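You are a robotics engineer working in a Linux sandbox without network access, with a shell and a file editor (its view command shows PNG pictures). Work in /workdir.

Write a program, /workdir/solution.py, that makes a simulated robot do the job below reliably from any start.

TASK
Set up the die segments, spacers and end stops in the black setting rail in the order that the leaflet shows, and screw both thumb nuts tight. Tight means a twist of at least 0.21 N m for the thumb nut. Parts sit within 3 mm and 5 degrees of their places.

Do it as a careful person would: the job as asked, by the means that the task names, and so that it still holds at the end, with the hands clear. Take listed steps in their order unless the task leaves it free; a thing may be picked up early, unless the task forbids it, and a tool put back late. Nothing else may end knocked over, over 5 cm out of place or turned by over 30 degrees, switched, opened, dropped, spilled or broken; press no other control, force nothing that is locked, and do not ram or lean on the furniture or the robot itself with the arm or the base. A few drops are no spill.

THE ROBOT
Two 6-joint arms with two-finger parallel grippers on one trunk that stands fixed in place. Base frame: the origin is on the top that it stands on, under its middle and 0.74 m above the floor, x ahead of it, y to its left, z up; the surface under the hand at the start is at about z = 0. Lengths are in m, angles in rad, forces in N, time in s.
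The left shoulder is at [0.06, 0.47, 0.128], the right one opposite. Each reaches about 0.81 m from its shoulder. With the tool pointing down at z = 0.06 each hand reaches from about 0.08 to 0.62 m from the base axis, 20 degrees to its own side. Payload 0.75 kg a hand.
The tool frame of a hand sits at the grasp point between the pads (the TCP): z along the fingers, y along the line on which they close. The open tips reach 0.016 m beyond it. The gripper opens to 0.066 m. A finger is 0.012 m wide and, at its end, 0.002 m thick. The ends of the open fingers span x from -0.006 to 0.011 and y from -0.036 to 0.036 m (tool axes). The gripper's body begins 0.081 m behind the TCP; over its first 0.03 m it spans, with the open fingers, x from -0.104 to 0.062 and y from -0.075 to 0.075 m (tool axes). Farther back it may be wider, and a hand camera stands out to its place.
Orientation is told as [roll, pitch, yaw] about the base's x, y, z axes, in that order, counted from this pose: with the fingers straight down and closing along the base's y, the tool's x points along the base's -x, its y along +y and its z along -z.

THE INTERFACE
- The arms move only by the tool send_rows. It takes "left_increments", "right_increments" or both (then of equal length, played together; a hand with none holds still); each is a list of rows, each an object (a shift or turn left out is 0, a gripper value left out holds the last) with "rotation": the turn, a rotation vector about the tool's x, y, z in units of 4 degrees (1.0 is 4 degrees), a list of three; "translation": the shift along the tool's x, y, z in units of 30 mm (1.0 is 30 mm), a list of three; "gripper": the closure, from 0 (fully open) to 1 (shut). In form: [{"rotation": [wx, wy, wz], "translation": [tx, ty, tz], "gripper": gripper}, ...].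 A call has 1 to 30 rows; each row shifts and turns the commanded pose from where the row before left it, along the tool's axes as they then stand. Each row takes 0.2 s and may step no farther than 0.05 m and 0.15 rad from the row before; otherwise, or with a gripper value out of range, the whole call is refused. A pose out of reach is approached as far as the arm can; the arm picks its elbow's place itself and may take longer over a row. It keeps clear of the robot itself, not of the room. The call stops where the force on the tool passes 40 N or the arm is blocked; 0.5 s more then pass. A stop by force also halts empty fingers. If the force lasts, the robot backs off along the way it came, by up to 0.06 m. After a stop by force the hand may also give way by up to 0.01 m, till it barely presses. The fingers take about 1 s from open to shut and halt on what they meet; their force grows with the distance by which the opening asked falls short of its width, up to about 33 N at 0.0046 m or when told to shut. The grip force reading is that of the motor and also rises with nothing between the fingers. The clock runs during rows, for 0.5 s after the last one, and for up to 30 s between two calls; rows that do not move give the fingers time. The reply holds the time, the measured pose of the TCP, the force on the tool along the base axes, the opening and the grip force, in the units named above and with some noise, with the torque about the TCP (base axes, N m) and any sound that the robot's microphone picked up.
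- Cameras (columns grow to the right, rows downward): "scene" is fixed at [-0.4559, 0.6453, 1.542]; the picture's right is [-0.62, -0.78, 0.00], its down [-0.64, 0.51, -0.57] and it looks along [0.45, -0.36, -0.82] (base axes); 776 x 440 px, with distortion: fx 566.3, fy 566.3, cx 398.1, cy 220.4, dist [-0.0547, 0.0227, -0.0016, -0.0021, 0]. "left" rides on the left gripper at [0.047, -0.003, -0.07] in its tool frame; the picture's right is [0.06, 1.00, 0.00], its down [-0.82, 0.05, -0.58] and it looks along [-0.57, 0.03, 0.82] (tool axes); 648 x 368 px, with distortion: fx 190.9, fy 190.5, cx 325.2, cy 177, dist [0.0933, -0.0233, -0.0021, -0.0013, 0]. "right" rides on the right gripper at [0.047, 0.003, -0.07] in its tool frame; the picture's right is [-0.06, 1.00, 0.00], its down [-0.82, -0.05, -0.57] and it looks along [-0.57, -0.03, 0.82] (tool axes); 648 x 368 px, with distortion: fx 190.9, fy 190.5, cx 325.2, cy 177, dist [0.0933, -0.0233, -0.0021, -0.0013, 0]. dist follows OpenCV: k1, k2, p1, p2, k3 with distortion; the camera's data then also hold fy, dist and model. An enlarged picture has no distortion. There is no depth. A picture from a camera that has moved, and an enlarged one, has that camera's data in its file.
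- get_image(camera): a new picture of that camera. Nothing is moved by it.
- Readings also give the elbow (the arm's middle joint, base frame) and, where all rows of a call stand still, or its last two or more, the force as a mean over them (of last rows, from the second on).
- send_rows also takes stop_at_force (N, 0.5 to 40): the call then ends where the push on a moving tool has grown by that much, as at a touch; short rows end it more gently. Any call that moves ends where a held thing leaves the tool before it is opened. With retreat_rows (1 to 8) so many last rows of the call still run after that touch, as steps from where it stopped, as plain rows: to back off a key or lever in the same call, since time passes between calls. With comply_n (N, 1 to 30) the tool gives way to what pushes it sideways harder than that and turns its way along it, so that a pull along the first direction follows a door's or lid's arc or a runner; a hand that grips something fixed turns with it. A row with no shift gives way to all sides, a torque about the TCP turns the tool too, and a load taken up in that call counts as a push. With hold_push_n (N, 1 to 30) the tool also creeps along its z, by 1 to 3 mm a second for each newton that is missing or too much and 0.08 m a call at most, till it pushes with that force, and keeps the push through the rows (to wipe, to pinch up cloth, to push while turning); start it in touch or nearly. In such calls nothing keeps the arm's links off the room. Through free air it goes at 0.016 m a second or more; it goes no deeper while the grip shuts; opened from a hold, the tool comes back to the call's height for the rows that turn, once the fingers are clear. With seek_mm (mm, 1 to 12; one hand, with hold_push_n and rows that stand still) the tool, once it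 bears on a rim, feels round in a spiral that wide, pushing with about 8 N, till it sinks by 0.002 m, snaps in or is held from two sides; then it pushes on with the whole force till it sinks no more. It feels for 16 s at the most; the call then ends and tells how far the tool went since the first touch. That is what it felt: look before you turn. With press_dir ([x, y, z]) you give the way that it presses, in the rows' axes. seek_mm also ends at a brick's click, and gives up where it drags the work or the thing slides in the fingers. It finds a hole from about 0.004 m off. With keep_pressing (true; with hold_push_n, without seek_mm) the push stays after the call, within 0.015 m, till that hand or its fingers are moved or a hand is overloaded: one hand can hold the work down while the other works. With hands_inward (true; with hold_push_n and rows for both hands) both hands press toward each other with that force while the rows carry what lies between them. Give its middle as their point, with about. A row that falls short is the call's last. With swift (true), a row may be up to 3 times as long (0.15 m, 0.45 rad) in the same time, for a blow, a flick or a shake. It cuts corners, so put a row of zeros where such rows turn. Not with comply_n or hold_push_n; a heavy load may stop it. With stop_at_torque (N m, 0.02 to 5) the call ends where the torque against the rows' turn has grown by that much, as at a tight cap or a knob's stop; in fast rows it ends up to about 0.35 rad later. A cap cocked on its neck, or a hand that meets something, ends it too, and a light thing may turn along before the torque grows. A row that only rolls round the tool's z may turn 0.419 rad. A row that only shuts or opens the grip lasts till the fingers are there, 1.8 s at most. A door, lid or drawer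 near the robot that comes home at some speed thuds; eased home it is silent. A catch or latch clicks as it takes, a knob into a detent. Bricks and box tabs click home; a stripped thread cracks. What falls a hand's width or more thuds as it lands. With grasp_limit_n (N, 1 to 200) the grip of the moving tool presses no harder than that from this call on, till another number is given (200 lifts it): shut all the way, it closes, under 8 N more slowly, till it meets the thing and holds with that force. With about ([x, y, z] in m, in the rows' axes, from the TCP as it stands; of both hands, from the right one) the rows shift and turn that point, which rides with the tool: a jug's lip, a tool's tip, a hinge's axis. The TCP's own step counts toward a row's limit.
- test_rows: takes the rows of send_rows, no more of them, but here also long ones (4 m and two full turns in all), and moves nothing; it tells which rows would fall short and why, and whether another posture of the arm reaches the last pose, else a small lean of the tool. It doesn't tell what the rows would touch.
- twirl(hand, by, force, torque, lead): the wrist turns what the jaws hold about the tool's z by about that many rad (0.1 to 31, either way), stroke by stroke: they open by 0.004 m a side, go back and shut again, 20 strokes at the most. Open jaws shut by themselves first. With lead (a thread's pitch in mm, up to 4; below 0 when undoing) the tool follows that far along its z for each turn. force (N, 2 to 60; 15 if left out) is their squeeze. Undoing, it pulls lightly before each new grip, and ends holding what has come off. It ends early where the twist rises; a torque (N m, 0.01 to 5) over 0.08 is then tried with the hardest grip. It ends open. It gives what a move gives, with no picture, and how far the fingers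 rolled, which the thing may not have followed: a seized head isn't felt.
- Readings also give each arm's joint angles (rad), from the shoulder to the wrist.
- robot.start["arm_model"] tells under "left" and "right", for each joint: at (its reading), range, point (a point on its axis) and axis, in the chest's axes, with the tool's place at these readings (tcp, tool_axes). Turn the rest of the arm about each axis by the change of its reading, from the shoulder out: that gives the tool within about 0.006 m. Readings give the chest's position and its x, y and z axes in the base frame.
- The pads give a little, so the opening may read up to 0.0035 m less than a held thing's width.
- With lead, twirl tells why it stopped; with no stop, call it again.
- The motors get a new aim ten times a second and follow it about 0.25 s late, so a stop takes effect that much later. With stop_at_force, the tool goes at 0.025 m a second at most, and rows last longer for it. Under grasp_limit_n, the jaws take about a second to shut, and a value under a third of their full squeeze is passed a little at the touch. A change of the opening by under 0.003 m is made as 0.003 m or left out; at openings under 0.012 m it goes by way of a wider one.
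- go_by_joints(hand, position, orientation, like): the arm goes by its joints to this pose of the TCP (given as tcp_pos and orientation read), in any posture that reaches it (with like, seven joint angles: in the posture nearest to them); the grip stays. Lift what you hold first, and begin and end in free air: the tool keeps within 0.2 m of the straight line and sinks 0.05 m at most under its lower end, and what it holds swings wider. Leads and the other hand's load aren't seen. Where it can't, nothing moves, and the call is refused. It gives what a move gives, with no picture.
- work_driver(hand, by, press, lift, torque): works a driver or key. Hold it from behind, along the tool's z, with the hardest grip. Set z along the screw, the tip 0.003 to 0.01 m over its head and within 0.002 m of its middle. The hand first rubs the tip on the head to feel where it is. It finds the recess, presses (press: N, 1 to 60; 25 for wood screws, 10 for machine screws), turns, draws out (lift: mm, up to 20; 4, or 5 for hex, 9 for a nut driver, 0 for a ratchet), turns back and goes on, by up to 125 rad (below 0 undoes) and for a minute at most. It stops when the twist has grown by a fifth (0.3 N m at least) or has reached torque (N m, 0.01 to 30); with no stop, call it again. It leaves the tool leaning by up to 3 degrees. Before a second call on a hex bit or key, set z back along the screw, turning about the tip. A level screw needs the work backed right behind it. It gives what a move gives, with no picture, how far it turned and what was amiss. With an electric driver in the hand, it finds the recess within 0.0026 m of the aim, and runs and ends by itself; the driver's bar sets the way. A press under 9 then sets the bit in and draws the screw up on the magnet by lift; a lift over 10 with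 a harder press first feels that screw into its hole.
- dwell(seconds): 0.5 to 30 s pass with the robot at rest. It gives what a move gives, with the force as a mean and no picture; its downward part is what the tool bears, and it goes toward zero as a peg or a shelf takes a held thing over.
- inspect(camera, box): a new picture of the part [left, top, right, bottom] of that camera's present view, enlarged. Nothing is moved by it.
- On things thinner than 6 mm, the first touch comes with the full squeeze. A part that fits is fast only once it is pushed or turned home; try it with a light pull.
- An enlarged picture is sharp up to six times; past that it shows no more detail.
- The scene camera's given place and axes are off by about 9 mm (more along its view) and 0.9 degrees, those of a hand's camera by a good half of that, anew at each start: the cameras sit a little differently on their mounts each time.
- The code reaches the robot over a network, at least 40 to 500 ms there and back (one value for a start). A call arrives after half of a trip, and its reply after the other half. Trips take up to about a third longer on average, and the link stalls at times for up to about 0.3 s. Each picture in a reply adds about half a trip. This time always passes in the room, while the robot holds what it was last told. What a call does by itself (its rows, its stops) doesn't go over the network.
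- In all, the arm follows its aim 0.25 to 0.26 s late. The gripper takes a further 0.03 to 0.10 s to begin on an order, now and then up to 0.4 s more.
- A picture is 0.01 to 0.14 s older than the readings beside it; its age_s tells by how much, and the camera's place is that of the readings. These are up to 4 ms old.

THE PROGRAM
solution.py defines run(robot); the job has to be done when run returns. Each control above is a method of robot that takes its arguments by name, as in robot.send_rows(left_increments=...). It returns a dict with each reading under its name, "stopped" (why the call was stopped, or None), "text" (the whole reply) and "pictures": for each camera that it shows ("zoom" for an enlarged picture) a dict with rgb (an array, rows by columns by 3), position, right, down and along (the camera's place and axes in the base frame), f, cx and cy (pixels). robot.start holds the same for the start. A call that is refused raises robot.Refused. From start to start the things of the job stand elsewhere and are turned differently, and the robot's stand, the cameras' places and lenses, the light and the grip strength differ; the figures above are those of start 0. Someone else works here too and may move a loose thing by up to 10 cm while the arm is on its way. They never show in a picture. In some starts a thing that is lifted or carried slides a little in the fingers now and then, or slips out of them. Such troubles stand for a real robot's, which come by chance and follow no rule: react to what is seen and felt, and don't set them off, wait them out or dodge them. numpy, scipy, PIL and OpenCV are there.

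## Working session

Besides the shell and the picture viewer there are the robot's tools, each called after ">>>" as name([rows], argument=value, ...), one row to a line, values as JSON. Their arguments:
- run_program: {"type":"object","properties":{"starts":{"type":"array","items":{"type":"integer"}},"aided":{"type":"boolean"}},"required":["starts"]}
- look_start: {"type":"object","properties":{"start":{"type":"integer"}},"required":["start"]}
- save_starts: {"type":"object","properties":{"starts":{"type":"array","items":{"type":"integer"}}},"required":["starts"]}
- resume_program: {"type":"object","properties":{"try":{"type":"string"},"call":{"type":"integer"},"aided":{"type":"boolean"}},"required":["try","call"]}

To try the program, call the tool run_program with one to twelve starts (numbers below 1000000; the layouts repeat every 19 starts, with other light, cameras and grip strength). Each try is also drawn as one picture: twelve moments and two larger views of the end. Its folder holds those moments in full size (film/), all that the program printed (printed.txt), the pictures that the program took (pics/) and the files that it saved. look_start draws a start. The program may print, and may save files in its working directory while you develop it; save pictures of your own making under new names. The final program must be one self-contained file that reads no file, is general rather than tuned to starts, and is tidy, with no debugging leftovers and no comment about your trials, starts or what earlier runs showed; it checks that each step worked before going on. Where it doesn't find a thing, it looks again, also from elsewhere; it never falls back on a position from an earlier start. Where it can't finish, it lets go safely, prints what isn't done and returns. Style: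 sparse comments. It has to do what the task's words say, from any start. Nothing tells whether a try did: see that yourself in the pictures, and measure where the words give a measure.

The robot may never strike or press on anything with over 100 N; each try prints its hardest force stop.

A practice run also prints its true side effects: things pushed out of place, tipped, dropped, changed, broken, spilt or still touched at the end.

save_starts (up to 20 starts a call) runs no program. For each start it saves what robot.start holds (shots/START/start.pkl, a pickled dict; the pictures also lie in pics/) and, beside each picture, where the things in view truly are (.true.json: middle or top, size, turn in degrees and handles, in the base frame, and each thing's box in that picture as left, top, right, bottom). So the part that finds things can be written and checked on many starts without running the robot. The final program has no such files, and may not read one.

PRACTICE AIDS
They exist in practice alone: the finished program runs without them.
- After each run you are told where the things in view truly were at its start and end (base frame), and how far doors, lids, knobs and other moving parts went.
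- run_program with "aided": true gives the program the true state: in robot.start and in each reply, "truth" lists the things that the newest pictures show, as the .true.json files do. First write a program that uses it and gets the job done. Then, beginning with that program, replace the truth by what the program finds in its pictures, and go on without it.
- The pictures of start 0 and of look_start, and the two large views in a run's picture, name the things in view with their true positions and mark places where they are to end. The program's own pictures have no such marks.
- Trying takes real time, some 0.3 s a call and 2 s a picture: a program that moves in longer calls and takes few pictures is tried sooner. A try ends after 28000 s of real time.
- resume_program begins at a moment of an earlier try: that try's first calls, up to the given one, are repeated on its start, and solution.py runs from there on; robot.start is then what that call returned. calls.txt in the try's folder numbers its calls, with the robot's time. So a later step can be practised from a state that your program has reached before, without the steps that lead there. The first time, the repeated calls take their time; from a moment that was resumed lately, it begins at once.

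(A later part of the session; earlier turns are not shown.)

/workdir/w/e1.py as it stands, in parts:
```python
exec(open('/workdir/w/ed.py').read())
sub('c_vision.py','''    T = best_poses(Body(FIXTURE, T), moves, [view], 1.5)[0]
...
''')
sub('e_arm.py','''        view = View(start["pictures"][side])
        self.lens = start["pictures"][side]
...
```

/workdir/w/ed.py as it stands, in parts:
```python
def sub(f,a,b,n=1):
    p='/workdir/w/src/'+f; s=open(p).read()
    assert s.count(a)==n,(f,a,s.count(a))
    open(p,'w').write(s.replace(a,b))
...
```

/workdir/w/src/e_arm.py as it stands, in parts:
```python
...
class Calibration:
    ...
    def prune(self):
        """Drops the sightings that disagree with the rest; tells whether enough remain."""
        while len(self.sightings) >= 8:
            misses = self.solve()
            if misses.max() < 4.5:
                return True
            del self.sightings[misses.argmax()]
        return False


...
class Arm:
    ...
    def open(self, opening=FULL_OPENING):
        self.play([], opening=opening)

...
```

```bash
cd /workdir; python3 - <<'E'
exec(open('/workdir/w/ed.py').read())
sub('e_arm.py','len(self.sightings) >= 8','len(self.sightings) >= 7')
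E
w/mk.sh 90; df -h /workdir | tail -1; du -sh runs
```

```text
/dev/vda        252G   13G   69G  16% /
12G	runs
```

>>> run_program(starts=[308,314,316,317,318,319,320,321], aided=true)

```text
start 308: the program ran to its end; ended at 1590 s after 925 calls; force stops 0; side effects: none; picture: runs/046_start308/film.png
truly, at the start (base frame, m): end stop middle [0.317, 0.412, 0.047], turned -90.0 degrees; long yellow die segment middle [0.41, 0.519, 0.031], turned 28.0 degrees; short yellow die segment middle [0.317, 0.349, 0.044], turned -90.0 degrees; middle yellow die segment middle [0.238, 0.409, 0.031], turned 94.0 degrees; spacer block middle [0.207, 0.173, 0.022], turned 128.0 degrees; middle blue die segment middle [0.413, 0.021, 0.031], turned -82.0 degrees; long blue die segment middle [0.467, 0.488, 0.031], turned 79.0 degrees; short blue die segment middle [0.402, 0.371, 0.044], turned -90.0 degrees; spacer block middle [0.36, -0.349, 0.026], turned 90.0 degrees; short green die segment middle [0.318, -0.408, 0.044], turned -90.0 degrees; middle green die segment middle [0.435, -0.168, 0.031], turned -166.0 degrees; long green die segment middle [0.237, -0.217, 0.031], turned 21.0 degrees; end stop middle [0.318, -0.472, 0.047], turned -90.0 degrees; thumb nut middle [0.29, -0.051, 0.009], turned 55.0 degrees; thumb nut middle [0.51, -0.399, 0.009], turned 13.0 degrees; longest yellow die segment middle [0.402, 0.302, 0.044], turned -90.0 degrees
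truly, at the end (base frame, m): end stop middle [0.36, 0.131, 0.047], turned -90.0 degrees; long yellow die segment middle [0.36, 0.093, 0.044], turned -90.0 degrees; short yellow die segment middle [0.36, 0.065, 0.044], turned 90.0 degrees; middle yellow die segment middle [0.36, 0.045, 0.044], turned 90.0 degrees; spacer block middle [0.36, 0.023, 0.035], turned 90.0 degrees; middle blue die segment middle [0.36, -0.001, 0.044], turned -90.0 degrees; long blue die segment middle [0.36, -0.033, 0.044], turned 90.0 degrees; short blue die segment middle [0.36, -0.061, 0.044], turned 90.0 degrees; spacer block middle [0.36, -0.08, 0.035], turned 90.0 degrees; short green die segment middle [0.36, -0.099, 0.044], turned 90.0 degrees; middle green die segment middle [0.36, -0.119, 0.044], turned -90.0 degrees; long green die segment middle [0.36, -0.152, 0.044], turned -90.0 degrees; end stop middle [0.361, -0.19, 0.047], turned 90.0 degrees; thumb nut middle [0.36, 0.13, 0.083], turned 97.0 degrees; thumb nut middle [0.36, -0.19, 0.083], turned 113.0 degrees; longest green die segment middle [0.403, -0.46, 0.044], turned -90.0 degrees

start 314: the program ran to its end; ended at 958 s after 661 calls; force stops 0; side effects: none; picture: runs/046_start314/film.png
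truly, at the start (base frame, m): end stop middle [0.268, 0.462, 0.047], turned -90.0 degrees; long yellow die segment middle [0.265, 0.168, 0.031], turned 180.0 degrees; short yellow die segment middle [0.267, 0.399, 0.044], turned -90.0 degrees; middle yellow die segment middle [0.156, 0.256, 0.031], turned -14.0 degrees; spacer block middle [0.302, 0.52, 0.022], turned 48.0 degrees; middle blue die segment middle [0.116, -0.139, 0.031], turned 31.0 degrees; long blue die segment middle [0.377, -0.015, 0.031], turned 10.0 degrees; short blue die segment middle [0.353, 0.421, 0.044], turned -90.0 degrees; spacer block middle [0.137, -0.214, 0.022], turned 49.0 degrees; short green die segment middle [0.267, -0.358, 0.044], turned -90.0 degrees; middle green die segment middle [0.168, -0.152, 0.031], turned 27.0 degrees; long green die segment middle [0.413, -0.078, 0.013], turned -95.0 degrees; end stop middle [0.268, -0.422, 0.047], turned -90.0 degrees; thumb nut middle [0.171, 0.098, 0.009], turned -23.0 degrees; thumb nut middle [0.377, 0.173, 0.009], turned 16.0 degrees; longest blue die segment middle [0.353, -0.287, 0.044], turned -90.0 degrees
truly, at the end (base frame, m): end stop middle [0.31, 0.179, 0.047], turned -90.0 degrees; long yellow die segment middle [0.31, 0.14, 0.044], turned -90.0 degrees; short yellow die segment middle [0.31, 0.113, 0.044], turned -90.0 degrees; middle yellow die segment middle [0.31, 0.093, 0.044], turned -90.0 degrees; spacer block middle [0.31, 0.07, 0.035], turned -90.0 degrees; middle blue die segment middle [0.31, 0.048, 0.044], turned 90.0 degrees; long blue die segment middle [0.31, 0.015, 0.044], turned 90.0 degrees; short blue die segment middle [0.31, -0.013, 0.044], turned 90.0 degrees; spacer block middle [0.31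, -0.03, 0.035], turned 90.0 degrees; short green die segment middle [0.31, -0.048, 0.044], turned -90.0 degrees; middle green die segment middle [0.31, -0.068, 0.044], turned -90.0 degrees; long green die segment middle [0.31, -0.101, 0.044], turned 90.0 degrees; end stop middle [0.31, -0.14, 0.047], turned -90.0 degrees; thumb nut middle [0.31, -0.14, 0.083], turned -161.0 degrees; thumb nut middle [0.31, 0.18, 0.083], turned 50.0 degrees; longest green die segment middle [0.353, -0.41, 0.044], turned -90.0 degrees

start 316: the program ran to its end; ended at 1247 s after 696 calls; force stops 0; side effects: none; picture: runs/046_start316/film.png
truly, at the start (base frame, m): end stop middle [0.318, 0.412, 0.047], turned -90.0 degrees; long yellow die segment middle [0.379, 0.508, 0.031], turned 148.0 degrees; short yellow die segment middle [0.317, 0.349, 0.044], turned -90.0 degrees; middle yellow die segment middle [0.272, -0.025, 0.031], turned -137.0 degrees; spacer block middle [0.237, 0.36, 0.022], turned -120.0 degrees; middle blue die segment middle [0.429, -0.063, 0.031], turned 93.0 degrees; long blue die segment middle [0.263, 0.089, 0.012], turned 90.0 degrees; short blue die segment middle [0.403, 0.371, 0.044], turned -90.0 degrees; spacer block middle [0.263, -0.172, 0.01], turned 73.0 degrees; short green die segment middle [0.317, -0.408, 0.044], turned -90.0 degrees; middle green die segment middle [0.267, -0.226, 0.031], turned 45.0 degrees; long green die segment middle [0.183, -0.014, 0.031], turned 127.0 degrees; end stop middle [0.318, -0.472, 0.047], turned -90.0 degrees; thumb nut middle [0.192, -0.139, 0.009], turned -111.0 degrees; thumb nut middle [0.261, -0.127, 0.009], turned -24.0 degrees; longest blue die segment middle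 [0.403, -0.337, 0.044], turned -90.0 degrees
truly, at the end (base frame, m): end stop middle [0.36, 0.129, 0.047], turned -90.0 degrees; long yellow die segment middle [0.36, 0.091, 0.044], turned 90.0 degrees; short yellow die segment middle [0.36, 0.064, 0.044], turned -90.0 degrees; middle yellow die segment middle [0.36, 0.044, 0.044], turned -90.0 degrees; spacer block middle [0.36, 0.021, 0.035], turned -90.0 degrees; middle blue die segment middle [0.36, -0.001, 0.044], turned 90.0 degrees; long blue die segment middle [0.36, -0.034, 0.044], turned 90.0 degrees; short blue die segment middle [0.36, -0.062, 0.044], turned -90.0 degrees; spacer block middle [0.36, -0.079, 0.035], turned -90.0 degrees; short green die segment middle [0.36, -0.097, 0.044], turned -90.0 degrees; middle green die segment middle [0.36, -0.117, 0.044], turned -90.0 degrees; long green die segment middle [0.36, -0.15, 0.044], turned -90.0 degrees; end stop middle [0.36, -0.19, 0.047], turned 90.0 degrees; thumb nut middle [0.36, -0.19, 0.083], turned -99.0 degrees; thumb nut middle [0.36, 0.13, 0.083], turned -41.0 degrees; longest green die segment middle [0.403, -0.46, 0.044], turned -90.0 degrees

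start 317: the program ran to its end; ended at 1252 s after 805 calls; force stops 0; side effects: none; picture: runs/046_start317/film.png
truly, at the start (base frame, m): end stop middle [0.318, 0.512, 0.047], turned -90.0 degrees; long yellow die segment middle [0.224, 0.136, 0.031], turned 59.0 degrees; short yellow die segment middle [0.317, 0.449, 0.044], turned -90.0 degrees; middle yellow die segment middle [0.317, 0.153, 0.031], turned -3.0 degrees; spacer block middle [0.224, 0.337, 0.022], turned -91.0 degrees; middle blue die segment middle [0.496, -0.171, 0.031], turned -46.0 degrees; long blue die segment middle [0.263, 0.27, 0.031], turned 119.0 degrees; short blue die segment middle [0.402, 0.471, 0.044], turned -90.0 degrees; spacer block middle [0.278, -0.083, 0.022], turned 119.0 degrees; short green die segment middle [0.317, -0.308, 0.044], turned -90.0 degrees; middle green die segment middle [0.267, -0.264, 0.031], turned 28.0 degrees; long green die segment middle [0.21, -0.303, 0.031], turned 167.0 degrees; end stop middle [0.318, -0.372, 0.047], turned -90.0 degrees; thumb nut middle [0.461, 0.141, 0.009], turned -12.0 degrees; thumb nut middle [0.432, -0.046, 0.009], turned -63.0 degrees; longest blue die segment middle [0.403, -0.237, 0.044], turned -90.0 degrees
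truly, at the end (base frame, m): end stop middle [0.36, 0.229, 0.047], turned 90.0 degrees; long yellow die segment middle [0.36, 0.191, 0.044], turned 90.0 degrees; short yellow die segment middle [0.36, 0.164, 0.044], turned 90.0 degrees; middle yellow die segment middle [0.36, 0.144, 0.044], turned -90.0 degrees; spacer block middle [0.36, 0.121, 0.035], turned -90.0 degrees; middle blue die segment middle [0.36, 0.098, 0.044], turned 90.0 degrees; long blue die segment middle [0.36, 0.066, 0.044], turned 90.0 degrees; short blue die segment middle [0.36, 0.038, 0.044], turned -90.0 degrees; spacer block middle [0.36, 0.019, 0.035], turned 90.0 degrees; short green die segment middle [0.36, 0.002, 0.044], turned -90.0 degrees; middle green die segment middle [0.36, -0.018, 0.044], turned 90.0 degrees; long green die segment middle [0.36, -0.052, 0.044], turned 90.0 degrees; end stop middle [0.36, -0.091, 0.047], turned -90.0 degrees; thumb nut middle [0.36, 0.23, 0.083], turned -62.0 degrees; thumb nut middle [0.36, -0.09, 0.083], turned -109.0 degrees; longest yellow die segment middle [0.402, 0.402, 0.044], turned -90.0 degrees

start 318: the program ran to its end; ended at 1123 s after 702 calls; force stops 0; side effects: none; picture: runs/046_start318/film.png
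truly, at the start (base frame, m): end stop middle [0.268, 0.462, 0.047], turned -90.0 degrees; long yellow die segment middle [0.422, 0.04, 0.031], turned -178.0 degrees; short yellow die segment middle [0.267, 0.399, 0.044], turned -90.0 degrees; middle yellow die segment middle [0.423, 0.327, 0.031], turned -90.0 degrees; spacer block middle [0.165, 0.359, 0.022], turned -87.0 degrees; middle blue die segment middle [0.177, -0.123, 0.031], turned 159.0 degrees; long blue die segment middle [0.401, 0.163, 0.031], turned -16.0 degrees; short blue die segment middle [0.353, 0.421, 0.044], turned -90.0 degrees; spacer block middle [0.365, -0.174, 0.01], turned -123.0 degrees; short green die segment middle [0.267, -0.358, 0.044], turned -90.0 degrees; middle green die segment middle [0.163, -0.071, 0.031], turned -30.0 degrees; long green die segment middle [0.136, 0.06, 0.031], turned -15.0 degrees; end stop middle [0.268, -0.422, 0.047], turned -90.0 degrees; thumb nut middle [0.181, 0.158, 0.009], turned 127.0 degrees; thumb nut middle [0.239, -0.039, 0.009], turned -58.0 degrees; longest blue die segment middle [0.353, -0.287, 0.044], turned -90.0 degrees
truly, at the end (base frame, m): end stop middle [0.31, 0.18, 0.047], turned -90.0 degrees; long yellow die segment middle [0.31, 0.141, 0.044], turned -90.0 degrees; short yellow die segment middle [0.31, 0.114, 0.044], turned -90.0 degrees; middle yellow die segment middle [0.31, 0.093, 0.044], turned -90.0 degrees; spacer block middle [0.31, 0.071, 0.035], turned 90.0 degrees; middle blue die segment middle [0.31, 0.048, 0.044], turned 90.0 degrees; long blue die segment middle [0.31, 0.016, 0.044], turned -90.0 degrees; short blue die segment middle [0.31, -0.012, 0.044], turned -90.0 degrees; spacer block middle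 [0.31, -0.03, 0.035], turned 90.0 degrees; short green die segment middle [0.31, -0.048, 0.044], turned 90.0 degrees; middle green die segment middle [0.31, -0.068, 0.044], turned 90.0 degrees; long green die segment middle [0.31, -0.102, 0.044], turned -90.0 degrees; end stop middle [0.31, -0.141, 0.047], turned -90.0 degrees; thumb nut middle [0.31, 0.18, 0.083], turned 21.0 degrees; thumb nut middle [0.31, -0.14, 0.083], turned -18.0 degrees; longest green die segment middle [0.353, -0.41, 0.044], turned -90.0 degrees

start 319: the program ran to its end; ended at 1177 s after 655 calls; force stops 0; side effects: none; picture: runs/046_start319/film.png
truly, at the start (base frame, m): end stop middle [0.318, 0.412, 0.047], turned -90.0 degrees; long yellow die segment middle [0.211, 0.332, 0.031], turned 144.0 degrees; short yellow die segment middle [0.317, 0.349, 0.044], turned -90.0 degrees; middle yellow die segment middle [0.261, 0.413, 0.031], turned 156.0 degrees; spacer block middle [0.359, 0.316, 0.028], turned -133.0 degrees; middle blue die segment middle [0.324, -0.559, 0.031], turned 82.0 degrees; long blue die segment middle [0.262, 0.09, 0.031], turned -78.0 degrees; short blue die segment middle [0.402, 0.371, 0.044], turned -90.0 degrees; spacer block middle [0.362, -0.412, 0.028], turned 150.0 degrees; short green die segment middle [0.317, -0.408, 0.044], turned -90.0 degrees; middle green die segment middle [0.455, -0.436, 0.031], turned 82.0 degrees; long green die segment middle [0.265, -0.147, 0.031], turned -154.0 degrees; end stop middle [0.318, -0.472, 0.047], turned -90.0 degrees; thumb nut middle [0.437, -0.039, 0.009], turned -151.0 degrees; thumb nut middle [0.099, -0.106, 0.009], turned 145.0 degrees; longest yellow die segment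 middle [0.402, 0.302, 0.044], turned -90.0 degrees
truly, at the end (base frame, m): end stop middle [0.36, 0.129, 0.047], turned -90.0 degrees; long yellow die segment middle [0.36, 0.091, 0.044], turned 90.0 degrees; short yellow die segment middle [0.36, 0.063, 0.044], turned -90.0 degrees; middle yellow die segment middle [0.36, 0.043, 0.044], turned 90.0 degrees; spacer block middle [0.36, 0.021, 0.035], turned 90.0 degrees; middle blue die segment middle [0.36, -0.002, 0.044], turned 90.0 degrees; long blue die segment middle [0.36, -0.035, 0.044], turned -90.0 degrees; short blue die segment middle [0.36, -0.062, 0.044], turned -90.0 degrees; spacer block middle [0.36, -0.08, 0.035], turned -90.0 degrees; short green die segment middle [0.36, -0.098, 0.044], turned 90.0 degrees; middle green die segment middle [0.36, -0.118, 0.044], turned 90.0 degrees; long green die segment middle [0.36, -0.15, 0.044], turned -90.0 degrees; end stop middle [0.36, -0.19, 0.047], turned 90.0 degrees; thumb nut middle [0.36, 0.13, 0.083], turned 34.0 degrees; thumb nut middle [0.36, -0.19, 0.083], turned 96.0 degrees; longest green die segment middle [0.403, -0.46, 0.044], turned -90.0 degrees

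start 320: the program ran to its end; ended at 1189 s after 746 calls; force stops 0; side effects: none; picture: runs/046_start320/film.png
truly, at the start (base frame, m): end stop middle [0.218, 0.412, 0.047], turned -90.0 degrees; long yellow die segment middle [0.381, 0.385, 0.031], turned 124.0 degrees; short yellow die segment middle [0.217, 0.349, 0.044], turned -90.0 degrees; middle yellow die segment middle [0.33, 0.151, 0.031], turned -87.0 degrees; spacer block middle [0.263, 0.488, 0.022], turned 12.0 degrees; middle blue die segment middle [0.372, -0.199, 0.031], turned 25.0 degrees; long blue die segment middle [0.368, 0.07, 0.031], turned -18.0 degrees; short blue die segment middle [0.302, 0.371, 0.044], turned -90.0 degrees; spacer block middle [0.096, -0.359, 0.022], turned -97.0 degrees; short green die segment middle [0.218, -0.408, 0.044], turned -90.0 degrees; middle green die segment middle [0.145, -0.468, 0.054], turned 100.0 degrees; long green die segment middle [0.384, -0.136, 0.031], turned 2.0 degrees; end stop middle [0.218, -0.472, 0.047], turned -90.0 degrees; thumb nut middle [0.142, 0.001, 0.009], turned -5.0 degrees; thumb nut middle [0.201, -0.563, 0.009], turned 150.0 degrees; longest green die segment middle [0.303, -0.46, 0.044], turned -90.0 degrees
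truly, at the end (base frame, m): end stop middle [0.26, 0.13, 0.047], turned -90.0 degrees; long yellow die segment middle [0.26, 0.092, 0.044], turned 90.0 degrees; short yellow die segment middle [0.26, 0.064, 0.044], turned -90.0 degrees; middle yellow die segment middle [0.26, 0.044, 0.044], turned -90.0 degrees; spacer block middle [0.26, 0.022, 0.035], turned -90.0 degrees; middle blue die segment middle [0.26, -0.002, 0.044], turned 90.0 degrees; long blue die segment middle [0.26, -0.034, 0.044], turned -90.0 degrees; short blue die segment middle [0.26, -0.062, 0.044], turned -90.0 degrees; spacer block middle [0.26, -0.079, 0.035], turned -90.0 degrees; short green die segment middle [0.26, -0.098, 0.044], turned 90.0 degrees; middle green die segment middle [0.26, -0.118, 0.044], turned -90.0 degrees; long green die segment middle [0.26, -0.15, 0.044], turned 90.0 degrees; end stop middle [0.26, -0.19, 0.047], turned 90.0 degrees; thumb nut middle [0.26, 0.13, 0.083], turned -52.0 degrees; thumb nut middle [0.26, -0.19, 0.083], turned 62.0 degrees; longest green die segment middle [0.303, -0.46, 0.044], turned -90.0 degrees

start 321: the program ran to its end; ended at 971 s after 691 calls; force stops 0; side effects: none; picture: runs/046_start321/film.png
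truly, at the start (base frame, m): end stop middle [0.317, 0.412, 0.047], turned -90.0 degrees; long yellow die segment middle [0.469, 0.182, 0.031], turned 10.0 degrees; short yellow die segment middle [0.317, 0.349, 0.044], turned -90.0 degrees; middle yellow die segment middle [0.22, 0.075, 0.031], turned 55.0 degrees; spacer block middle [0.417, 0.517, 0.022], turned -93.0 degrees; middle blue die segment middle [0.29, -0.015, 0.031], turned 36.0 degrees; long blue die segment middle [0.256, 0.454, 0.031], turned -166.0 degrees; short blue die segment middle [0.402, 0.371, 0.044], turned -90.0 degrees; spacer block middle [0.26, -0.11, 0.01], turned 37.0 degrees; short green die segment middle [0.318, -0.408, 0.044], turned -90.0 degrees; middle green die segment middle [0.39, -0.541, 0.031], turned 72.0 degrees; long green die segment middle [0.267, -0.547, 0.031], turned -24.0 degrees; end stop middle [0.318, -0.472, 0.047], turned -90.0 degrees; thumb nut middle [0.436, 0.093, 0.009], turned -138.0 degrees; thumb nut middle [0.469, -0.22, 0.009], turned 84.0 degrees; longest yellow die segment middle [0.402, 0.302, 0.044], turned -90.0 degrees
truly, at the end (base frame, m): end stop middle [0.36, 0.129, 0.047], turned -90.0 degrees; long yellow die segment middle [0.36, 0.091, 0.044], turned -90.0 degrees; short yellow die segment middle [0.36, 0.063, 0.044], turned -90.0 degrees; middle yellow die segment middle [0.36, 0.043, 0.044], turned 90.0 degrees; spacer block middle [0.36, 0.021, 0.035], turned -90.0 degrees; middle blue die segment middle [0.36, -0.002, 0.044], turned 90.0 degrees; long blue die segment middle [0.36, -0.034, 0.044], turned -90.0 degrees; short blue die segment middle [0.36, -0.062, 0.044], turned -90.0 degrees; spacer block middle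 [0.36, -0.08, 0.035], turned -90.0 degrees; short green die segment middle [0.36, -0.097, 0.044], turned -90.0 degrees; middle green die segment middle [0.36, -0.118, 0.044], turned -90.0 degrees; long green die segment middle [0.36, -0.151, 0.044], turned -90.0 degrees; end stop middle [0.36, -0.19, 0.047], turned 90.0 degrees; thumb nut middle [0.36, 0.13, 0.083], turned 118.0 degrees; thumb nut middle [0.36, -0.19, 0.083], turned -175.0 degrees; longest green die segment middle [0.403, -0.46, 0.044], turned -90.0 degrees
```

```bash
cd /workdir; python3 w/sm.py 046; cat w/sm.py; ls runs/046_start308 | grep -v '^[vocf][0-9]' ; grep -v '^$' runs/046_start308/printed.txt | head
```

```text
== 046_start308 placed 16 setdowns 6 dips 40  924  1585  real 1565 cpu 322
    542 1029 TROUBLE the right arm: stopped in row 7 (right hand): the held thing left the tool
    613 1152 TROUBLE the right arm: stopped in row 7 (right hand): the held thing left the tool
    755 1352 AUDIT [-0.6 0.1 -0.5 -0.6 -1.6 -1.5 -0.9 -0.8 -1.3 -0.6 0.8 0.9 0.4 282.8 209.9]
    924 1585 AUDIT [-0.5 0.1 -0.4 -0.7 -1.7 -1.6 -0.8 -0.9 -1.5 -0.6 0.8 0.9 0.7 0.8 0.1]
    925 1590 END []
== 046_start314 placed 16 setdowns 2 dips 34  660   954  real 934 cpu 103
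    542 783 AUDIT [0.9 0.2 1.5 1.3 0.3 0.5 -0.3 -0.2 0.4 -0. 0. -0.9 -0.4 282.2 -238.]
    660 954 AUDIT [0.7 -0. 1.4 1.1 0.1 -0. -0.4 -0.2 0.1 -0.3 -0.2 -1.1 -0.9 0.5 0.5]
    661 958 END []
== 046_start316 placed 16 setdowns 4 dips 37  695  1241  real 1133 cpu 111
    572 1022 AUDIT [0.9 0.1 0.9 0.9 -0.2 -0.4 -0.8 -0.9 -0.9 -1.1 -1.4 -1.7 -1.5 282.4 -50.5]
    695 1241 AUDIT [0.9 0. 0.8 0.8 -0.3 -0.5 -0.3 -0.9 -0.8 -1.1 -1.4 -1.8 -1.5 0.3 0.1]
    696 1246 END []
== 046_start317 placed 19 setdowns 0 dips 41  804  1246  real 1153 cpu 98
    550 873 AUDIT [0.8 -0. 0.8 0.6 -0.4 0.1 -0. -0.7 0.1 1.2 1.3 0.6 0. 282.3 -43.7]
    730 1141 AUDIT [0.5 -0.2 0.7 0.7 -0.4 0.2 -0. -0.6 0.1 1.4 1.1 1.1 0.9 0.6 0.2]
    776 1204 AUDIT [0.8 -0.1 0.8 0.6 -0.4 -0.2 -0.3 -0.8 0. 1. 0.7 0.7 0.9 0.5 -0.]
    804 1246 AUDIT [0.8 -0.1 0.9 0.6 -0.4 -0.3 -0.2 -0.9 -0. 0.9 0.6 0.1 0.5 0.4 -0.1]
    805 1252 END []
== 046_start318 placed 15 setdowns 2 dips 37  701  1118  real 1033 cpu 108
    543 885 AUDIT [0.4 0.1 0. 0.4 0.2 0.1 -0.2 -0.9 -1.1 -0.5 -0.1 -0.8 0.4 282.1 -100.5]
    701 1118 AUDIT [0.2 0. 0.1 0.5 0.3 -0.2 -0.2 -0.8 -1. -0.4 0. -0.8 0.6 0.9 0.4]
    702 1123 END []
== 046_start319 placed 16 setdowns 1 dips 35  654  1171  real 1019 cpu 98
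    523 941 AUDIT [0.6 -0.1 1.1 0.9 0.5 -0.2 0.8 0.1 -0.1 -0.2 -0.5 -0.5 -0.9 282.5 -84.]
    654 1171 AUDIT [0.8 -0. 1.2 0.8 0.5 -0.6 0.6 -0.5 -0.6 -0.6 -0.4 -0.8 -0.8 0.7 0.1]
    655 1177 END []
== 046_start320 placed 15 setdowns 2 dips 37  745  1184  real 1298 cpu 200
    458 689 TROUBLE the green 25 cannot be reached
    469 720 TROUBLE the green 25 cannot be reached
    478 750 TROUBLE the green 25 cannot be reached
    561 917 TROUBLE the right arm: stopped in row 6 (right hand): the held thing left the tool
    619 1001 AUDIT [0.1 0.2 -0.2 -0.1 -0.8 -0.8 -0.2 -0.3 -1.1 -0.2 -0.4 -0.5 -1.2 -17.1 -319.4]
    745 1184 AUDIT [0.2 0.3 -0.2 -0.1 -0.9 -0.9 -0.3 -0.3 -1.2 -0.5 -0.2 -0.7 -0.9 0.8 0.5]
    746 1189 END []
== 046_start321 placed 19 setdowns 1 dips 34  690   966  real 983 cpu 105
    567 779 AUDIT [1. 0.2 0.6 1.3 0.4 -0.4 -0. -0.1 -1.2 -0.8 -0.8 0.4 0. 282.5 30.4]
    690 966 AUDIT [1. 0.2 0.9 1.1 0.2 -0.3 0.2 0.1 -1.1 -0.7 -0.7 -0.2 -0.5 0.6 -0.1]
    691 971 END []
import sys,glob,re
# one-glance summary of runs
for d in sorted(glob.glob(f'/workdir/runs/{sys.argv[1]}*'),key=lambda d:int(d.split('start')[1])):
    try: L=open(d+'/log.txt').read().split('\n')
    except Exception: continue
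    P=[re.search(r'\[\s*(\S+)',l)[1] for l in L if 'PLACED' in l]
    print('==',d.split('/')[-1],'placed',len(P),'setdowns',sum('set down' in l for l in L),"dips",sum(" dip " in l for l in L),([l for l in L if 'CHECKP' in l] or [''])[-1].replace('CHECKPOINT',''))
    k=0
    for l in L:
        if 'not properly' in l: continue
        if re.search('TROUBLE|DRAG|CRAMPED|SELFDROP|AUDIT|END|Error',l) or ' STOP ' in l and 'torque grew' not in l and 'left the tool' not in l:
            k+=1
            if k<26 or 'END' in l: print('  ',re.sub(' +',' ',l).replace('; the commanded pose is now the measured one','').replace(' mm die segment','')[:130])
calls.log
calls.txt
film
film.png
log.txt
pics
printed.txt
solution.py
Looking again: the right arm: stopped in row 7 (right hand): the held thing left the tool; the commanded pose is now the measured one
Looking again: the right arm: stopped in row 7 (right hand): the held thing left the tool; the commanded pose is now the measured one
```

```bash
cd /workdir; cat w/src/j_job.py
```

```text
# ---------------------------------------------------------------- the job

LEAFLET_ORDER = (("yellow", (40, 15, 25)), ("blue", (25, 40, 15)), ("green", (15, 25, 40)))
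PLAY, SLOT_LEAD, JOINT_GAP, STUD_PLAY = 1.9, 5.0, 0.3, 0.8
THREAD_LENGTH, STROKE, TWIST_AIMED, TWIST_NEEDED = 8.0, 5.4, 0.38, 0.29


class Place:
    """Where a part belongs, by how much to its right it is aimed, and how much room it has on that side."""

    def __init__(self, shape, x, z, bias=0.0, room=np.inf):
        self.shape, self.T, self.bias, self.room = shape, pose((x, 0, z)), bias, room
        self.tight = shape is not NUT

    def error(self, part):
        """The part's offset from this place, and its angle to it."""
        flips = [pose(R=turn(z=yaw)) for yaw in (0, np.pi)]
        angle = np.arccos(min(part.T[2, 2], 1)) if self.shape is NUT else norm(rotvec(part.T @ flips)).min()
        return part.middle - at(self.T, self.shape.middle), angle

    def nearly_holds(self, part):
        offset, angle = self.error(part)
        return part.shape is self.shape and (np.abs(offset) < (12, 2.5, 2.5)).all() and angle < 4.5 * DEG

    def holds(self, part):
        return self.nearly_holds(part) and -PLAY < self.error(part)[0][0] < min(self.room, PLAY)


def lay_out(order):
    """The places in the rail, in the order in which the leaflet fills them."""
    row = []
    for colour, lengths in order:
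        row += [SPACER] * bool(row) + [DIES[colour, length] for length in lengths]
    lengths = np.array([np.ptp(shape.bounds[:, 0]) for shape in row])
    middles = STOP.bounds[1, 0] - STUD_X + np.cumsum(lengths + JOINT_GAP) - lengths / 2
    rooms = STUD_PLAY + JOINT_GAP * np.arange(len(row))[::-1]
    left, right = ([Place(STOP, x, 20), Place(NUT, x, 74)] for x in (-STUD_X, STUD_X))
    return left + [Place(shape, x, 13, 0.5 * room - 0.8, room) for shape, x, room in zip(row, middles, rooms)] + right


def holds(arm):
    least, most = (grip_width(arm.held.shape, inv(arm.held.T), span) for span in (5, 14))
    return least - 4.5 < arm.opening < most + 2.5


def upended(stop, view):
    """Whether an end stop's dark feet show on the face that is taken for its top."""
    spots = at(stop.T, lattice([-14, -12, 12, 14], [-3, 0, 3], [STOP.bounds[1, 2]]))
    spots = spots[view.sees(spots, [stop])]
    return look_up(paints(view.rgb, view.table)["dark"], view.project(spots)).sum() > max(0.6 * len(spots), 6)


def round_nut(arm, nut, roll):
    """The tool pose that puts the wrist's axis on a nut's."""
    q = arm.cal.joints(pose(nut.T[:3, 3] + 20.5 * EZ, DOWN) @ inv(arm.cal.flange(arm.q)) @ arm.tool)
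    return arm.cal.tool(np.r_[q[:5], roll])


def twist_firmly(arm):
    """Turns on in small steps with the full grip; gives the twist that was held over two steps."""
    arm.shut()
    twists, reached = [0.0], 0.0
    while len(twists) < 8 and reached < TWIST_AIMED and twists[-1] > reached - 0.12 and arm.opening > 25:
        arm.roll(0.035)
        twists.append(arm.twist if arm.opening > 25 else 0.0)
        reached = max(reached, np.mean(twists[-2:]))
    log('  twists', *twists[1:], 'opening', arm.opening)  #D
    return reached


class Job(Bench):
    def __init__(self, robot):
        self.places = lay_out(LEAFLET_ORDER)
        super().__init__(robot, Counter(place.shape for place in self.places))
        self.tried, self.scene = [], np.zeros(3)

    def refit(self, part, views, slack=(3, 3, 0.7, 0.01, 0.01, 0.1)):
        """Measures a part afresh; tells whether it is still about where it was."""
        fit = Fit(part.shape, part.T, views, self.known(part), slack, (4, 2, 1, 0.6))
        log_fit('refit', fit, part, views, self.known(part))  #D
        if fit.support > (0.4 if part.shape.colour == "dark" else 0.56) and fit.count > 40:
            part.T = fit.T
            return True
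        return False

    def lose(self, part):
        self.parts.remove(part)
        self.scene = part.middle
        raise Failed(f"the {part.shape.name} is not where it was")

    def measure_held(self, arm):
        """Finds how the part sits in the fingers."""
        shape = arm.held.shape
        if not holds(arm):
            raise Failed(f"the {shape.name} is not properly in the fingers")
        guess = Body(shape, arm.tool @ arm.held.T)
        view = arm.photo(guess.middle, 0.85 * shape.radius + 5)
        tool = arm.cal.tool(view.q)
        guess, pad, fits = Body(shape, tool @ arm.held.T), at(tool, PAD_DEPTH * EZ), []
        for slid, tilt in itertools.product((0, 13), (0, 0.7, -0.7, 1.4, -1.4)):
            steps = lattice(spread(-6, 6, 1.5), [0], spread(-7.5, 9, 1.5), [0], tilt + spread(-0.36, 0.36, 0.04), [0])
            moves = backed_off(tool, -slid) @ [nudge(np.eye(4), step, PAD_DEPTH * EZ) for step in steps] @ inv(tool)
            fits += [Fit(shape, T, [view], (), (3, 0.5, 3, 0.02, 0.1, 0.02), (2, 1.2, 0.7, 0.4), pad, tool[:3, :3])
                     for T in [guess.T] + best_poses(guess, moves, [view], 3.0, 3)]
            fit = max(fits, key=lambda fit: fit.support + 0.03 * (fit is fits[0]))
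            if fit.support > 0.55:
                break
        log_fit('held', fit, guess, [view], (), tool)  #D
        if fit.support < 0.44:
            raise Failed(f"the {shape.name} is not seen in the fingers")
        if shape is STOP and upended(fit, view):
            log('  UPENDED')  #D
            fit.T = fit.T @ pose((STOP.bounds[1, 2] + FOOT_HEIGHT) * EZ, turn(x=np.pi))
        arm.held = Body(shape, inv(tool) @ fit.T)

    def opening_for(self, part, grip):
        """The opening that leaves the fingers most room on both sides."""
        width, obstacles = grip_width(part.shape, grip), self.obstacles(part)
        return width + max((24, 18, 14, 10, 7, 5), key=lambda extra: min(
            clearances(at(part.T @ grip, hand_cloud(width + extra)), obstacles).min(), 0.7 * extra))

    def take_hold(self, arm, part, grip, seat):
        self.scene = part.middle
        self.tried.append(part.T @ grip)
        self.travel(arm, above(arm, backed_off(part.T @ grip, 32)))
        for gone in self.vanished([arm.photo()]):
            self.scene = gone.middle
            raise Failed(f"the {gone.shape.name} was moved")
        arm.open(self.opening_for(part, grip))
        arm.glide(backed_off(part.T @ grip, 32), pace=20)
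        if not self.refit(part, [arm.photo(part.middle, part.shape.radius + 4)]):
            self.lose(part)
        tool = part.T @ grip
        arm.settle(backed_off(tool, 28), 16 * EZ, 1.5, 4)
        arm.glide(tool, pace=8)
        miss = arm.settle(tool, PAD_DEPTH * EZ, 1.0, 1.5, 6)
        if norm(miss) > 4:
            raise Failed(f"the fingers did not get round the {part.shape.name}")
        arm.shut()
        log('  gripped', arm.opening, grip_width(part.shape, seat))  #D
        self.parts.remove(part)
        arm.held = Body(part.shape, inv(seat))
        if not holds(arm):
            arm.open(self.opening_for(part, grip))
            arm.held = None
            raise Failed(f"the fingers missed the {part.shape.name}")
        arm.friction.forget(0.006)

    def release(self, arm):
        """Opens the fingers where the part stands; gives the part."""
        part = Body(arm.held.shape, arm.tool @ arm.held.T)
        arm.open(self.opening_for(part, inv(arm.held.T)))
        arm.held = None
        arm.friction.forget(0.006)
        self.parts.append(part)
        return part

    def step_back(self, arm, part):
        """Draws the hand off a part and checks how it stands."""
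        arm.glide(backed_off(arm.tool, 32))
        if not self.refit(part, [arm.photo(part.middle, part.shape.radius + 4)], (3, 3, 1, 0.03, 0.03, 0.1)):
            self.lose(part)

    def carry(self, arm, route):
        """Takes the held part to just over its destination, planning anew if it slides in the fingers."""
        self.rise(arm)
        self.measure_held(arm)
        for _ in range(3):
            T, home = route.destination(arm)
            log('  to', T[:3, 3], T[:3, 2], home)  #D
            gate = pose(SLOT_LEAD * (home and arm.held.shape not in (STOP, NUT)) * EX) @ T
            gate[2, 3] = {STOP: STUD_TOP + 10, NUT: STUD_TOP + 14}.get(arm.held.shape, 86) if home else T[2, 3] + 16
            self.scene, seat = T[:3, 3], arm.held.T
            self.travel(arm, above(arm, gate @ inv(seat)))
            arm.glide(gate @ inv(seat), pace=16)
            self.measure_held(arm)
            if norm(apart(inv(arm.held.T), inv(seat)) / (3, 3, 3, 0.09, 0.09, 0.09)) < 1:
                break
        self.steer(arm, gate, 1.5 if home else 3, 4)
        return T, home

    def steer(self, arm, T, across, height, tries=8, free=True):
        return arm.settle(T @ inv(arm.held.T), arm.held.T[:3, 3], across, height, tries, free)

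    def set_down(self, arm, T):
        self.steer(arm, pose(4 * EZ) @ T, 3, 1.5)
        for depth in (1.5, 3, 4.5):
            arm.glide(pose(-depth * EZ) @ T @ inv(arm.held.T), pace=3, free=False)
            if (arm.tool @ arm.held.T - T)[2, 3] < 0.3:
                break
        log('  set down', apart(arm.tool @ arm.held.T, T) / [1, 1, 1, DEG, DEG, DEG])  #D
        part = self.release(arm)
        part.T = pose((part.middle - at(T, part.shape.middle)) * (1, 1, 0)) @ T
        self.step_back(arm, part)

    def enter(self, arm, mouth):
        """Dips the held part lightly into an opening; tells whether it went in."""
        self.steer(arm, pose(3 * EZ) @ mouth, 0.6 if arm.held.shape in (STOP, NUT) else 1.1, 1.8)
        aim = np.array([0, 0, -2.0])
        for attempt in range(7):
            arm.glide(pose(aim) @ mouth @ inv(arm.held.T), pace=2, free=False)
            offset = (arm.tool @ arm.held.T - mouth)[:3, 3]
            log('    dip', offset, aim, arm.force)  #D
            if offset[2] < -4 or norm(offset[:2]) > 4.5:
                return norm(offset[:2]) < 4.5
            if attempt > 2 and offset[2] > -1.2 and norm(offset[:2]) < 1:
                break
            aim = np.r_[np.clip(aim - 0.6 * offset, -3, 3)[:2], offset[2] - 4 - min(attempt, 2) / 2]
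        return False

    def slide_home(self, arm, home):
        """Slides the held part along the slot to its place and lets go."""
        lead = 0.0
        for attempt in range(6):
            arm.glide(pose(lead * EX) @ home @ inv(arm.held.T), pace=4, free=False)
            miss = (home - arm.tool @ arm.held.T)[:3, 3]
            log('    settle', miss, lead)  #D
            if -1 < miss[0] < 0.7 and (miss[2] > -1.5 or attempt):
                break
            lead = np.clip(lead + 0.4 * miss[0], -3, 3)
        part = self.release(arm)
        part.T = pose(-miss[0] * EX) @ home
        self.step_back(arm, part)
        log('  PLACED', part.shape.name, part.middle - at(home, part.shape.middle))  #D

    def insert(self, arm, home):
        """Lowers the held part into the rail's slot or over a stud."""
        shape = arm.held.shape
        on_stud = shape in (STOP, NUT)
        mouth = pose((STUD_TOP - home[2, 3] - FOOT_HEIGHT * (shape is STOP)) * EZ if on_stud else (SLOT_LEAD, 0, 15)) @ home
        inward = unit((arm.base - home[:3, 3]) * (1, 1, 0))
        ring = sorted(circle(1.3, 0, 7) + circle(2.2, 0, 9), key=lambda probe: norm(probe - 0.6 * inward))
        for probe in [0.5 * inward] + ring[:11] if on_stud else np.outer([0, 0, -1, 1, 0], EY):
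            arm.glide(pose(probe + 6 * EZ) @ mouth @ inv(arm.held.T))
            if self.enter(arm, pose(probe) @ mouth):
                break
            arm.glide(pose(12 * EZ) @ mouth @ inv(arm.held.T))
            self.measure_held(arm)
        else:
            raise Failed(f"the {shape.name} does not go in")
        if not on_stud:
            arm.glide(pose((3, 0, 1)) @ home @ inv(arm.held.T), pace=6, free=False)
            return self.slide_home(arm, home)
        rest = pose(THREAD_LENGTH * EZ if shape is NUT else 1.5 * STUD_PLAY * EX) @ home
        miss = self.steer(arm, pose(-EZ) @ rest, 3, 2.5, 4, False)
        if norm(miss[:2]) > 6 or (mouth - arm.tool @ arm.held.T)[2, 3] < 6:
            raise Failed(f"the {shape.name} is not on its stud")
        part = self.release(arm)
        part.T = rest
        self.step_back(arm, part)
        log('  PLACED', shape.name, part.T[:3, 3] - rest[:3, 3])  #D

    def nut_height(self, arm, nut):
        view = arm.photo(nut.middle, 24)
        T = best_poses(nut, np.array([pose(z * EZ) for z in spread(-6, 6, 0.5)]), [view], 3.0)[0]
        fit = Fit(NUT, T, [view], (), (1, 1, 3, 0.02, 0.02, 0.01), (2, 1, 0.5))
        log_fit('nut', fit, nut, [view], ())  #D
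        if fit.support < 0.45:
            self.lose(nut)
        return fit.T[2, 3]

    def surround(self, arm, nut, roll, across):
        """Centres the open fingers on a nut that is on its stud, and measures its height."""
        arm.open(44)
        arm.roll(roll - arm.q[5])
        axis = (inv(arm.tool) @ arm.cal.flange(arm.q))[:3, 3]
        if norm(arm.settle(round_nut(arm, nut, roll), axis, across, 1.6)) > 4:
            raise Failed("the fingers did not get round the thumb nut")
        nut.T = pose((*nut.T[:2, 3], self.nut_height(arm, nut)))

    def tighten(self, place, nut):
        """Runs a nut down its stud with a light grip, then twists it tight with a firm one."""
        self.scene, nut.T = nut.middle, pose((place.T[0, 3], 0, nut.T[2, 3]))
        arm = self.nearest_arm(nut)
        self.travel(arm, above(arm, round_nut(arm, nut, -STROKE / 2)))
        for _ in range(16):
            self.surround(arm, nut, -STROKE / 2, 1.3)
            left = nut.T[2, 3] - place.T[2, 3]
            squeeze, pace = (14, 0.4) if left > 2.2 else (22, 0.19)
            arm.shut(squeeze)
            stopped = arm.roll(STROKE, pace, stop_at_torque=0.15)
            log('  stroke', left, stopped, arm.q[5], arm.twist, arm.opening)  #D
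            twists = [0.0]
            while left < (2.5 if stopped else 0.5) and len(twists) < 6 and max(twists) < TWIST_AIMED:
                self.surround(arm, nut, arm.q[5] - np.pi * (arm.q[5] > 1), 0.8)
                twists.append(twist_firmly(arm))
            if max(twists) > TWIST_NEEDED:
                place.tight = True
                arm.open(44)
                return self.step_back(arm, nut)
        raise Failed("the thumb nut does not come tight")

    def worth_trying(self, arm, opening, tool, *onward):
        attempts = sum(norm(apart(tool, old) / (8, 8, 8, 0.3, 0.3, 0.3)) < 1 for old in self.tried)
        return attempts < 2 and arm.allows([above(arm, tool), tool, *onward], opening)

    def move(self, part, place, pickings=Route.pickings, due=True):
        """Takes a part one step on, to its place or to a spot for regripping; tells whether it could be gripped."""
        route = Route(self.arms, part.shape, pose(place.bias * EX) @ place.T, self.obstacles(part), due)
        for arm, grip, seat in itertools.islice(pickings(route, part.T), 60):
            if self.worth_trying(arm, self.opening_for(part, grip), part.T @ grip):
                break
        else:
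            return False
        log('  picking', *DEV['pick'])  #D
        self.take_hold(arm, part, grip, seat)
        if part.shape not in (STOP, NUT) and place.nearly_holds(part) and abs(grip[1, 1]) > 0.9:
            arm.held.T = inv(arm.tool) @ part.T
            self.slide_home(arm, pose((place.bias - place.error(part)[0][0]) * EX) @ part.T)
        else:
            T, home = self.carry(arm, route)
            (self.insert if home else self.set_down)(arm, T)
        return True

    def clear_round(self, part):
        """Sets aside the nearest of the later parts that crowd this one; tells whether there was one."""
        skin = at(part.T, part.shape.cloud)
        others = {other: later for later in self.unfinished() for other in self.loose_parts(later) if other is not part}
        gaps = {other: other.distance(skin).min() for other in others}
        return any(gaps[other] < 50 and self.move(other, others[other], due=False) for other in sorted(gaps, key=gaps.get))

    def drag_free(self, part):
        """Drags a part that cannot be gripped towards free room."""
        arm, self.scene = self.nearest_arm(part), part.middle
        for tool, way in drags(arm, part, self.obstacles(part)):
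            if self.worth_trying(arm, 8, tool, pose(way) @ tool):
                break
        else:
            raise Failed(f"the {part.shape.name} cannot be reached")
        log('  DRAG', arm.side, tool[:3, 3], tool[:3, 2], way)  #D
        self.tried.append(tool)
        self.travel(arm, above(arm, tool))
        arm.open(8)
        arm.glide(pose(12 * EZ) @ tool)
        arm.settle(pose(5 * EZ) @ tool, 16 * EZ, 1.5, 2)
        arm.wipe(way)
        self.parts.remove(part)
        self.look_again()

    def fill(self, place):
        part = min(self.loose_parts(place), key=lambda part: (norm(place.error(part)[0]) > 25, part.middle[0]))
        log('FILL', place.shape.name, place.T[:3, 3], 'from', part.middle, 'up', part.T[:3, 2])  #D
        offset, angle = place.error(part)
        if part.shape is NUT and norm(offset[:2]) < 3 and offset[2] < THREAD_LENGTH + 3 and angle < 0.3:
            self.tighten(place, part)
        elif not (self.move(part, place) or self.clear_round(part) or self.move(part, place, Route.cramped_pickings)):
            self.drag_free(part)

    def put_aside(self, arm):
        self.rise(arm)
        spot = min(free_spots(self.arms, self.obstacles()), key=lambda spot: abs(norm(spot - arm.base) - 380))
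        tool = arm.eased(pose(spot + 60 * EZ, arm.tool[:3, :3]))
        self.travel(arm, above(arm, tool))
        points = at(tool, np.r_[hand_cloud(FULL_OPENING), at(arm.held.T, arm.held.shape.cloud)])
        with suppress(Failed):
            arm.glide(pose((2 - points[:, 2].min()) * EZ) @ tool, pace=5, free=False, stop_at_force=25)

    def empty_hands(self):
        """Puts down on the table whatever is still held after a mishap, or lets go of it if it is stuck."""
        for arm in self.arms:
            arm.friction = Friction()
            if arm.held and arm.opening > 6:
                succeeds(partial(self.put_aside, arm), 3)
            if arm.held:
                arm.held, self.scene = None, arm.tool[:3, 3]
                arm.open()
            elif arm.opening < 40:
                arm.open(arm.opening + 12)
            self.rise(arm)

    def look_again(self):
        self.search(self.look_round(np.r_[self.scene[:2], 30]))
        if self.missing():
            self.search(self.survey())

    def audit(self):
        """Measures all that stands in the rail afresh."""
        views = [view for x in (-125, -42, 42, 125) for view in self.look_round(np.array([x, 0, 55.0]), 1)]
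        for part in [part for part in self.parts if any(place.holds(part) for place in self.places)]:
            if not self.refit(part, views[1::2], (2, 1, 1, 0.03, 0.03, 0.03)):
                self.lose(part)
        log('  AUDIT', np.array([min((place.error(part)[0][0] for part in self.parts if part.shape is place.shape), key=abs) for place in self.places]))  #D

    def unfinished(self):
        return [place for place in self.places if not (place.tight and any(map(place.holds, self.parts)))]

    def loose_parts(self, place):
        return [part for part in self.parts if part.shape is place.shape
                and not any(other.nearly_holds(part) for other in self.places if other is not place)]

    def work(self):
        """Fills the places in turn, with an audit before the row is closed and one at the end."""
        troubled, audited, fewest, patience = False, False, np.inf, 1
        while patience > 0:
            checkpoint(self)  #D
            due = self.unfinished()
            if len(due) < fewest:
                fewest, patience, self.tried = len(due), 30, []
            patience -= 1
            try:
                if troubled:
                    self.empty_hands()
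                    self.look_again()
                    troubled = False
                elif due in ([], self.places[-2:]) and not audited:
                    self.audit()
                    audited = True
                elif not due:
                    return
                elif self.loose_parts(due[0]):
                    audited = False
                    self.fill(due[0])
                else:
                    self.search(self.survey())
                    patience -= 9
            except Failed as trouble:
                log('TROUBLE', trouble)  #D
                print(f"Looking again: {trouble}")
                troubled = True
        raise Failed("no more headway is made")

    def wind_up(self):
        self.empty_hands()
        for arm in self.arms:
            self.park(arm)


def succeeds(step, attempts):
    for _ in range(attempts):
        try:
            step()
            return True
        except Failed as trouble:
            log('TROUBLE', trouble)  #D
            print(f"Broken off: {trouble}")
    return False


def run(robot):
    cv2.setNumThreads(1)
    job = Job(robot)
    if succeeds(job.explore, 3):
        succeeds(job.work, 1)
        succeeds(job.wind_up, 3)
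    for place in job.unfinished():
        print(f"Not done: item {job.places.index(place) + 1} of {len(job.places)}, the {place.shape.name}")
    if not job.unfinished():
        print("All parts are in their places and both thumb nuts are tight.")
```

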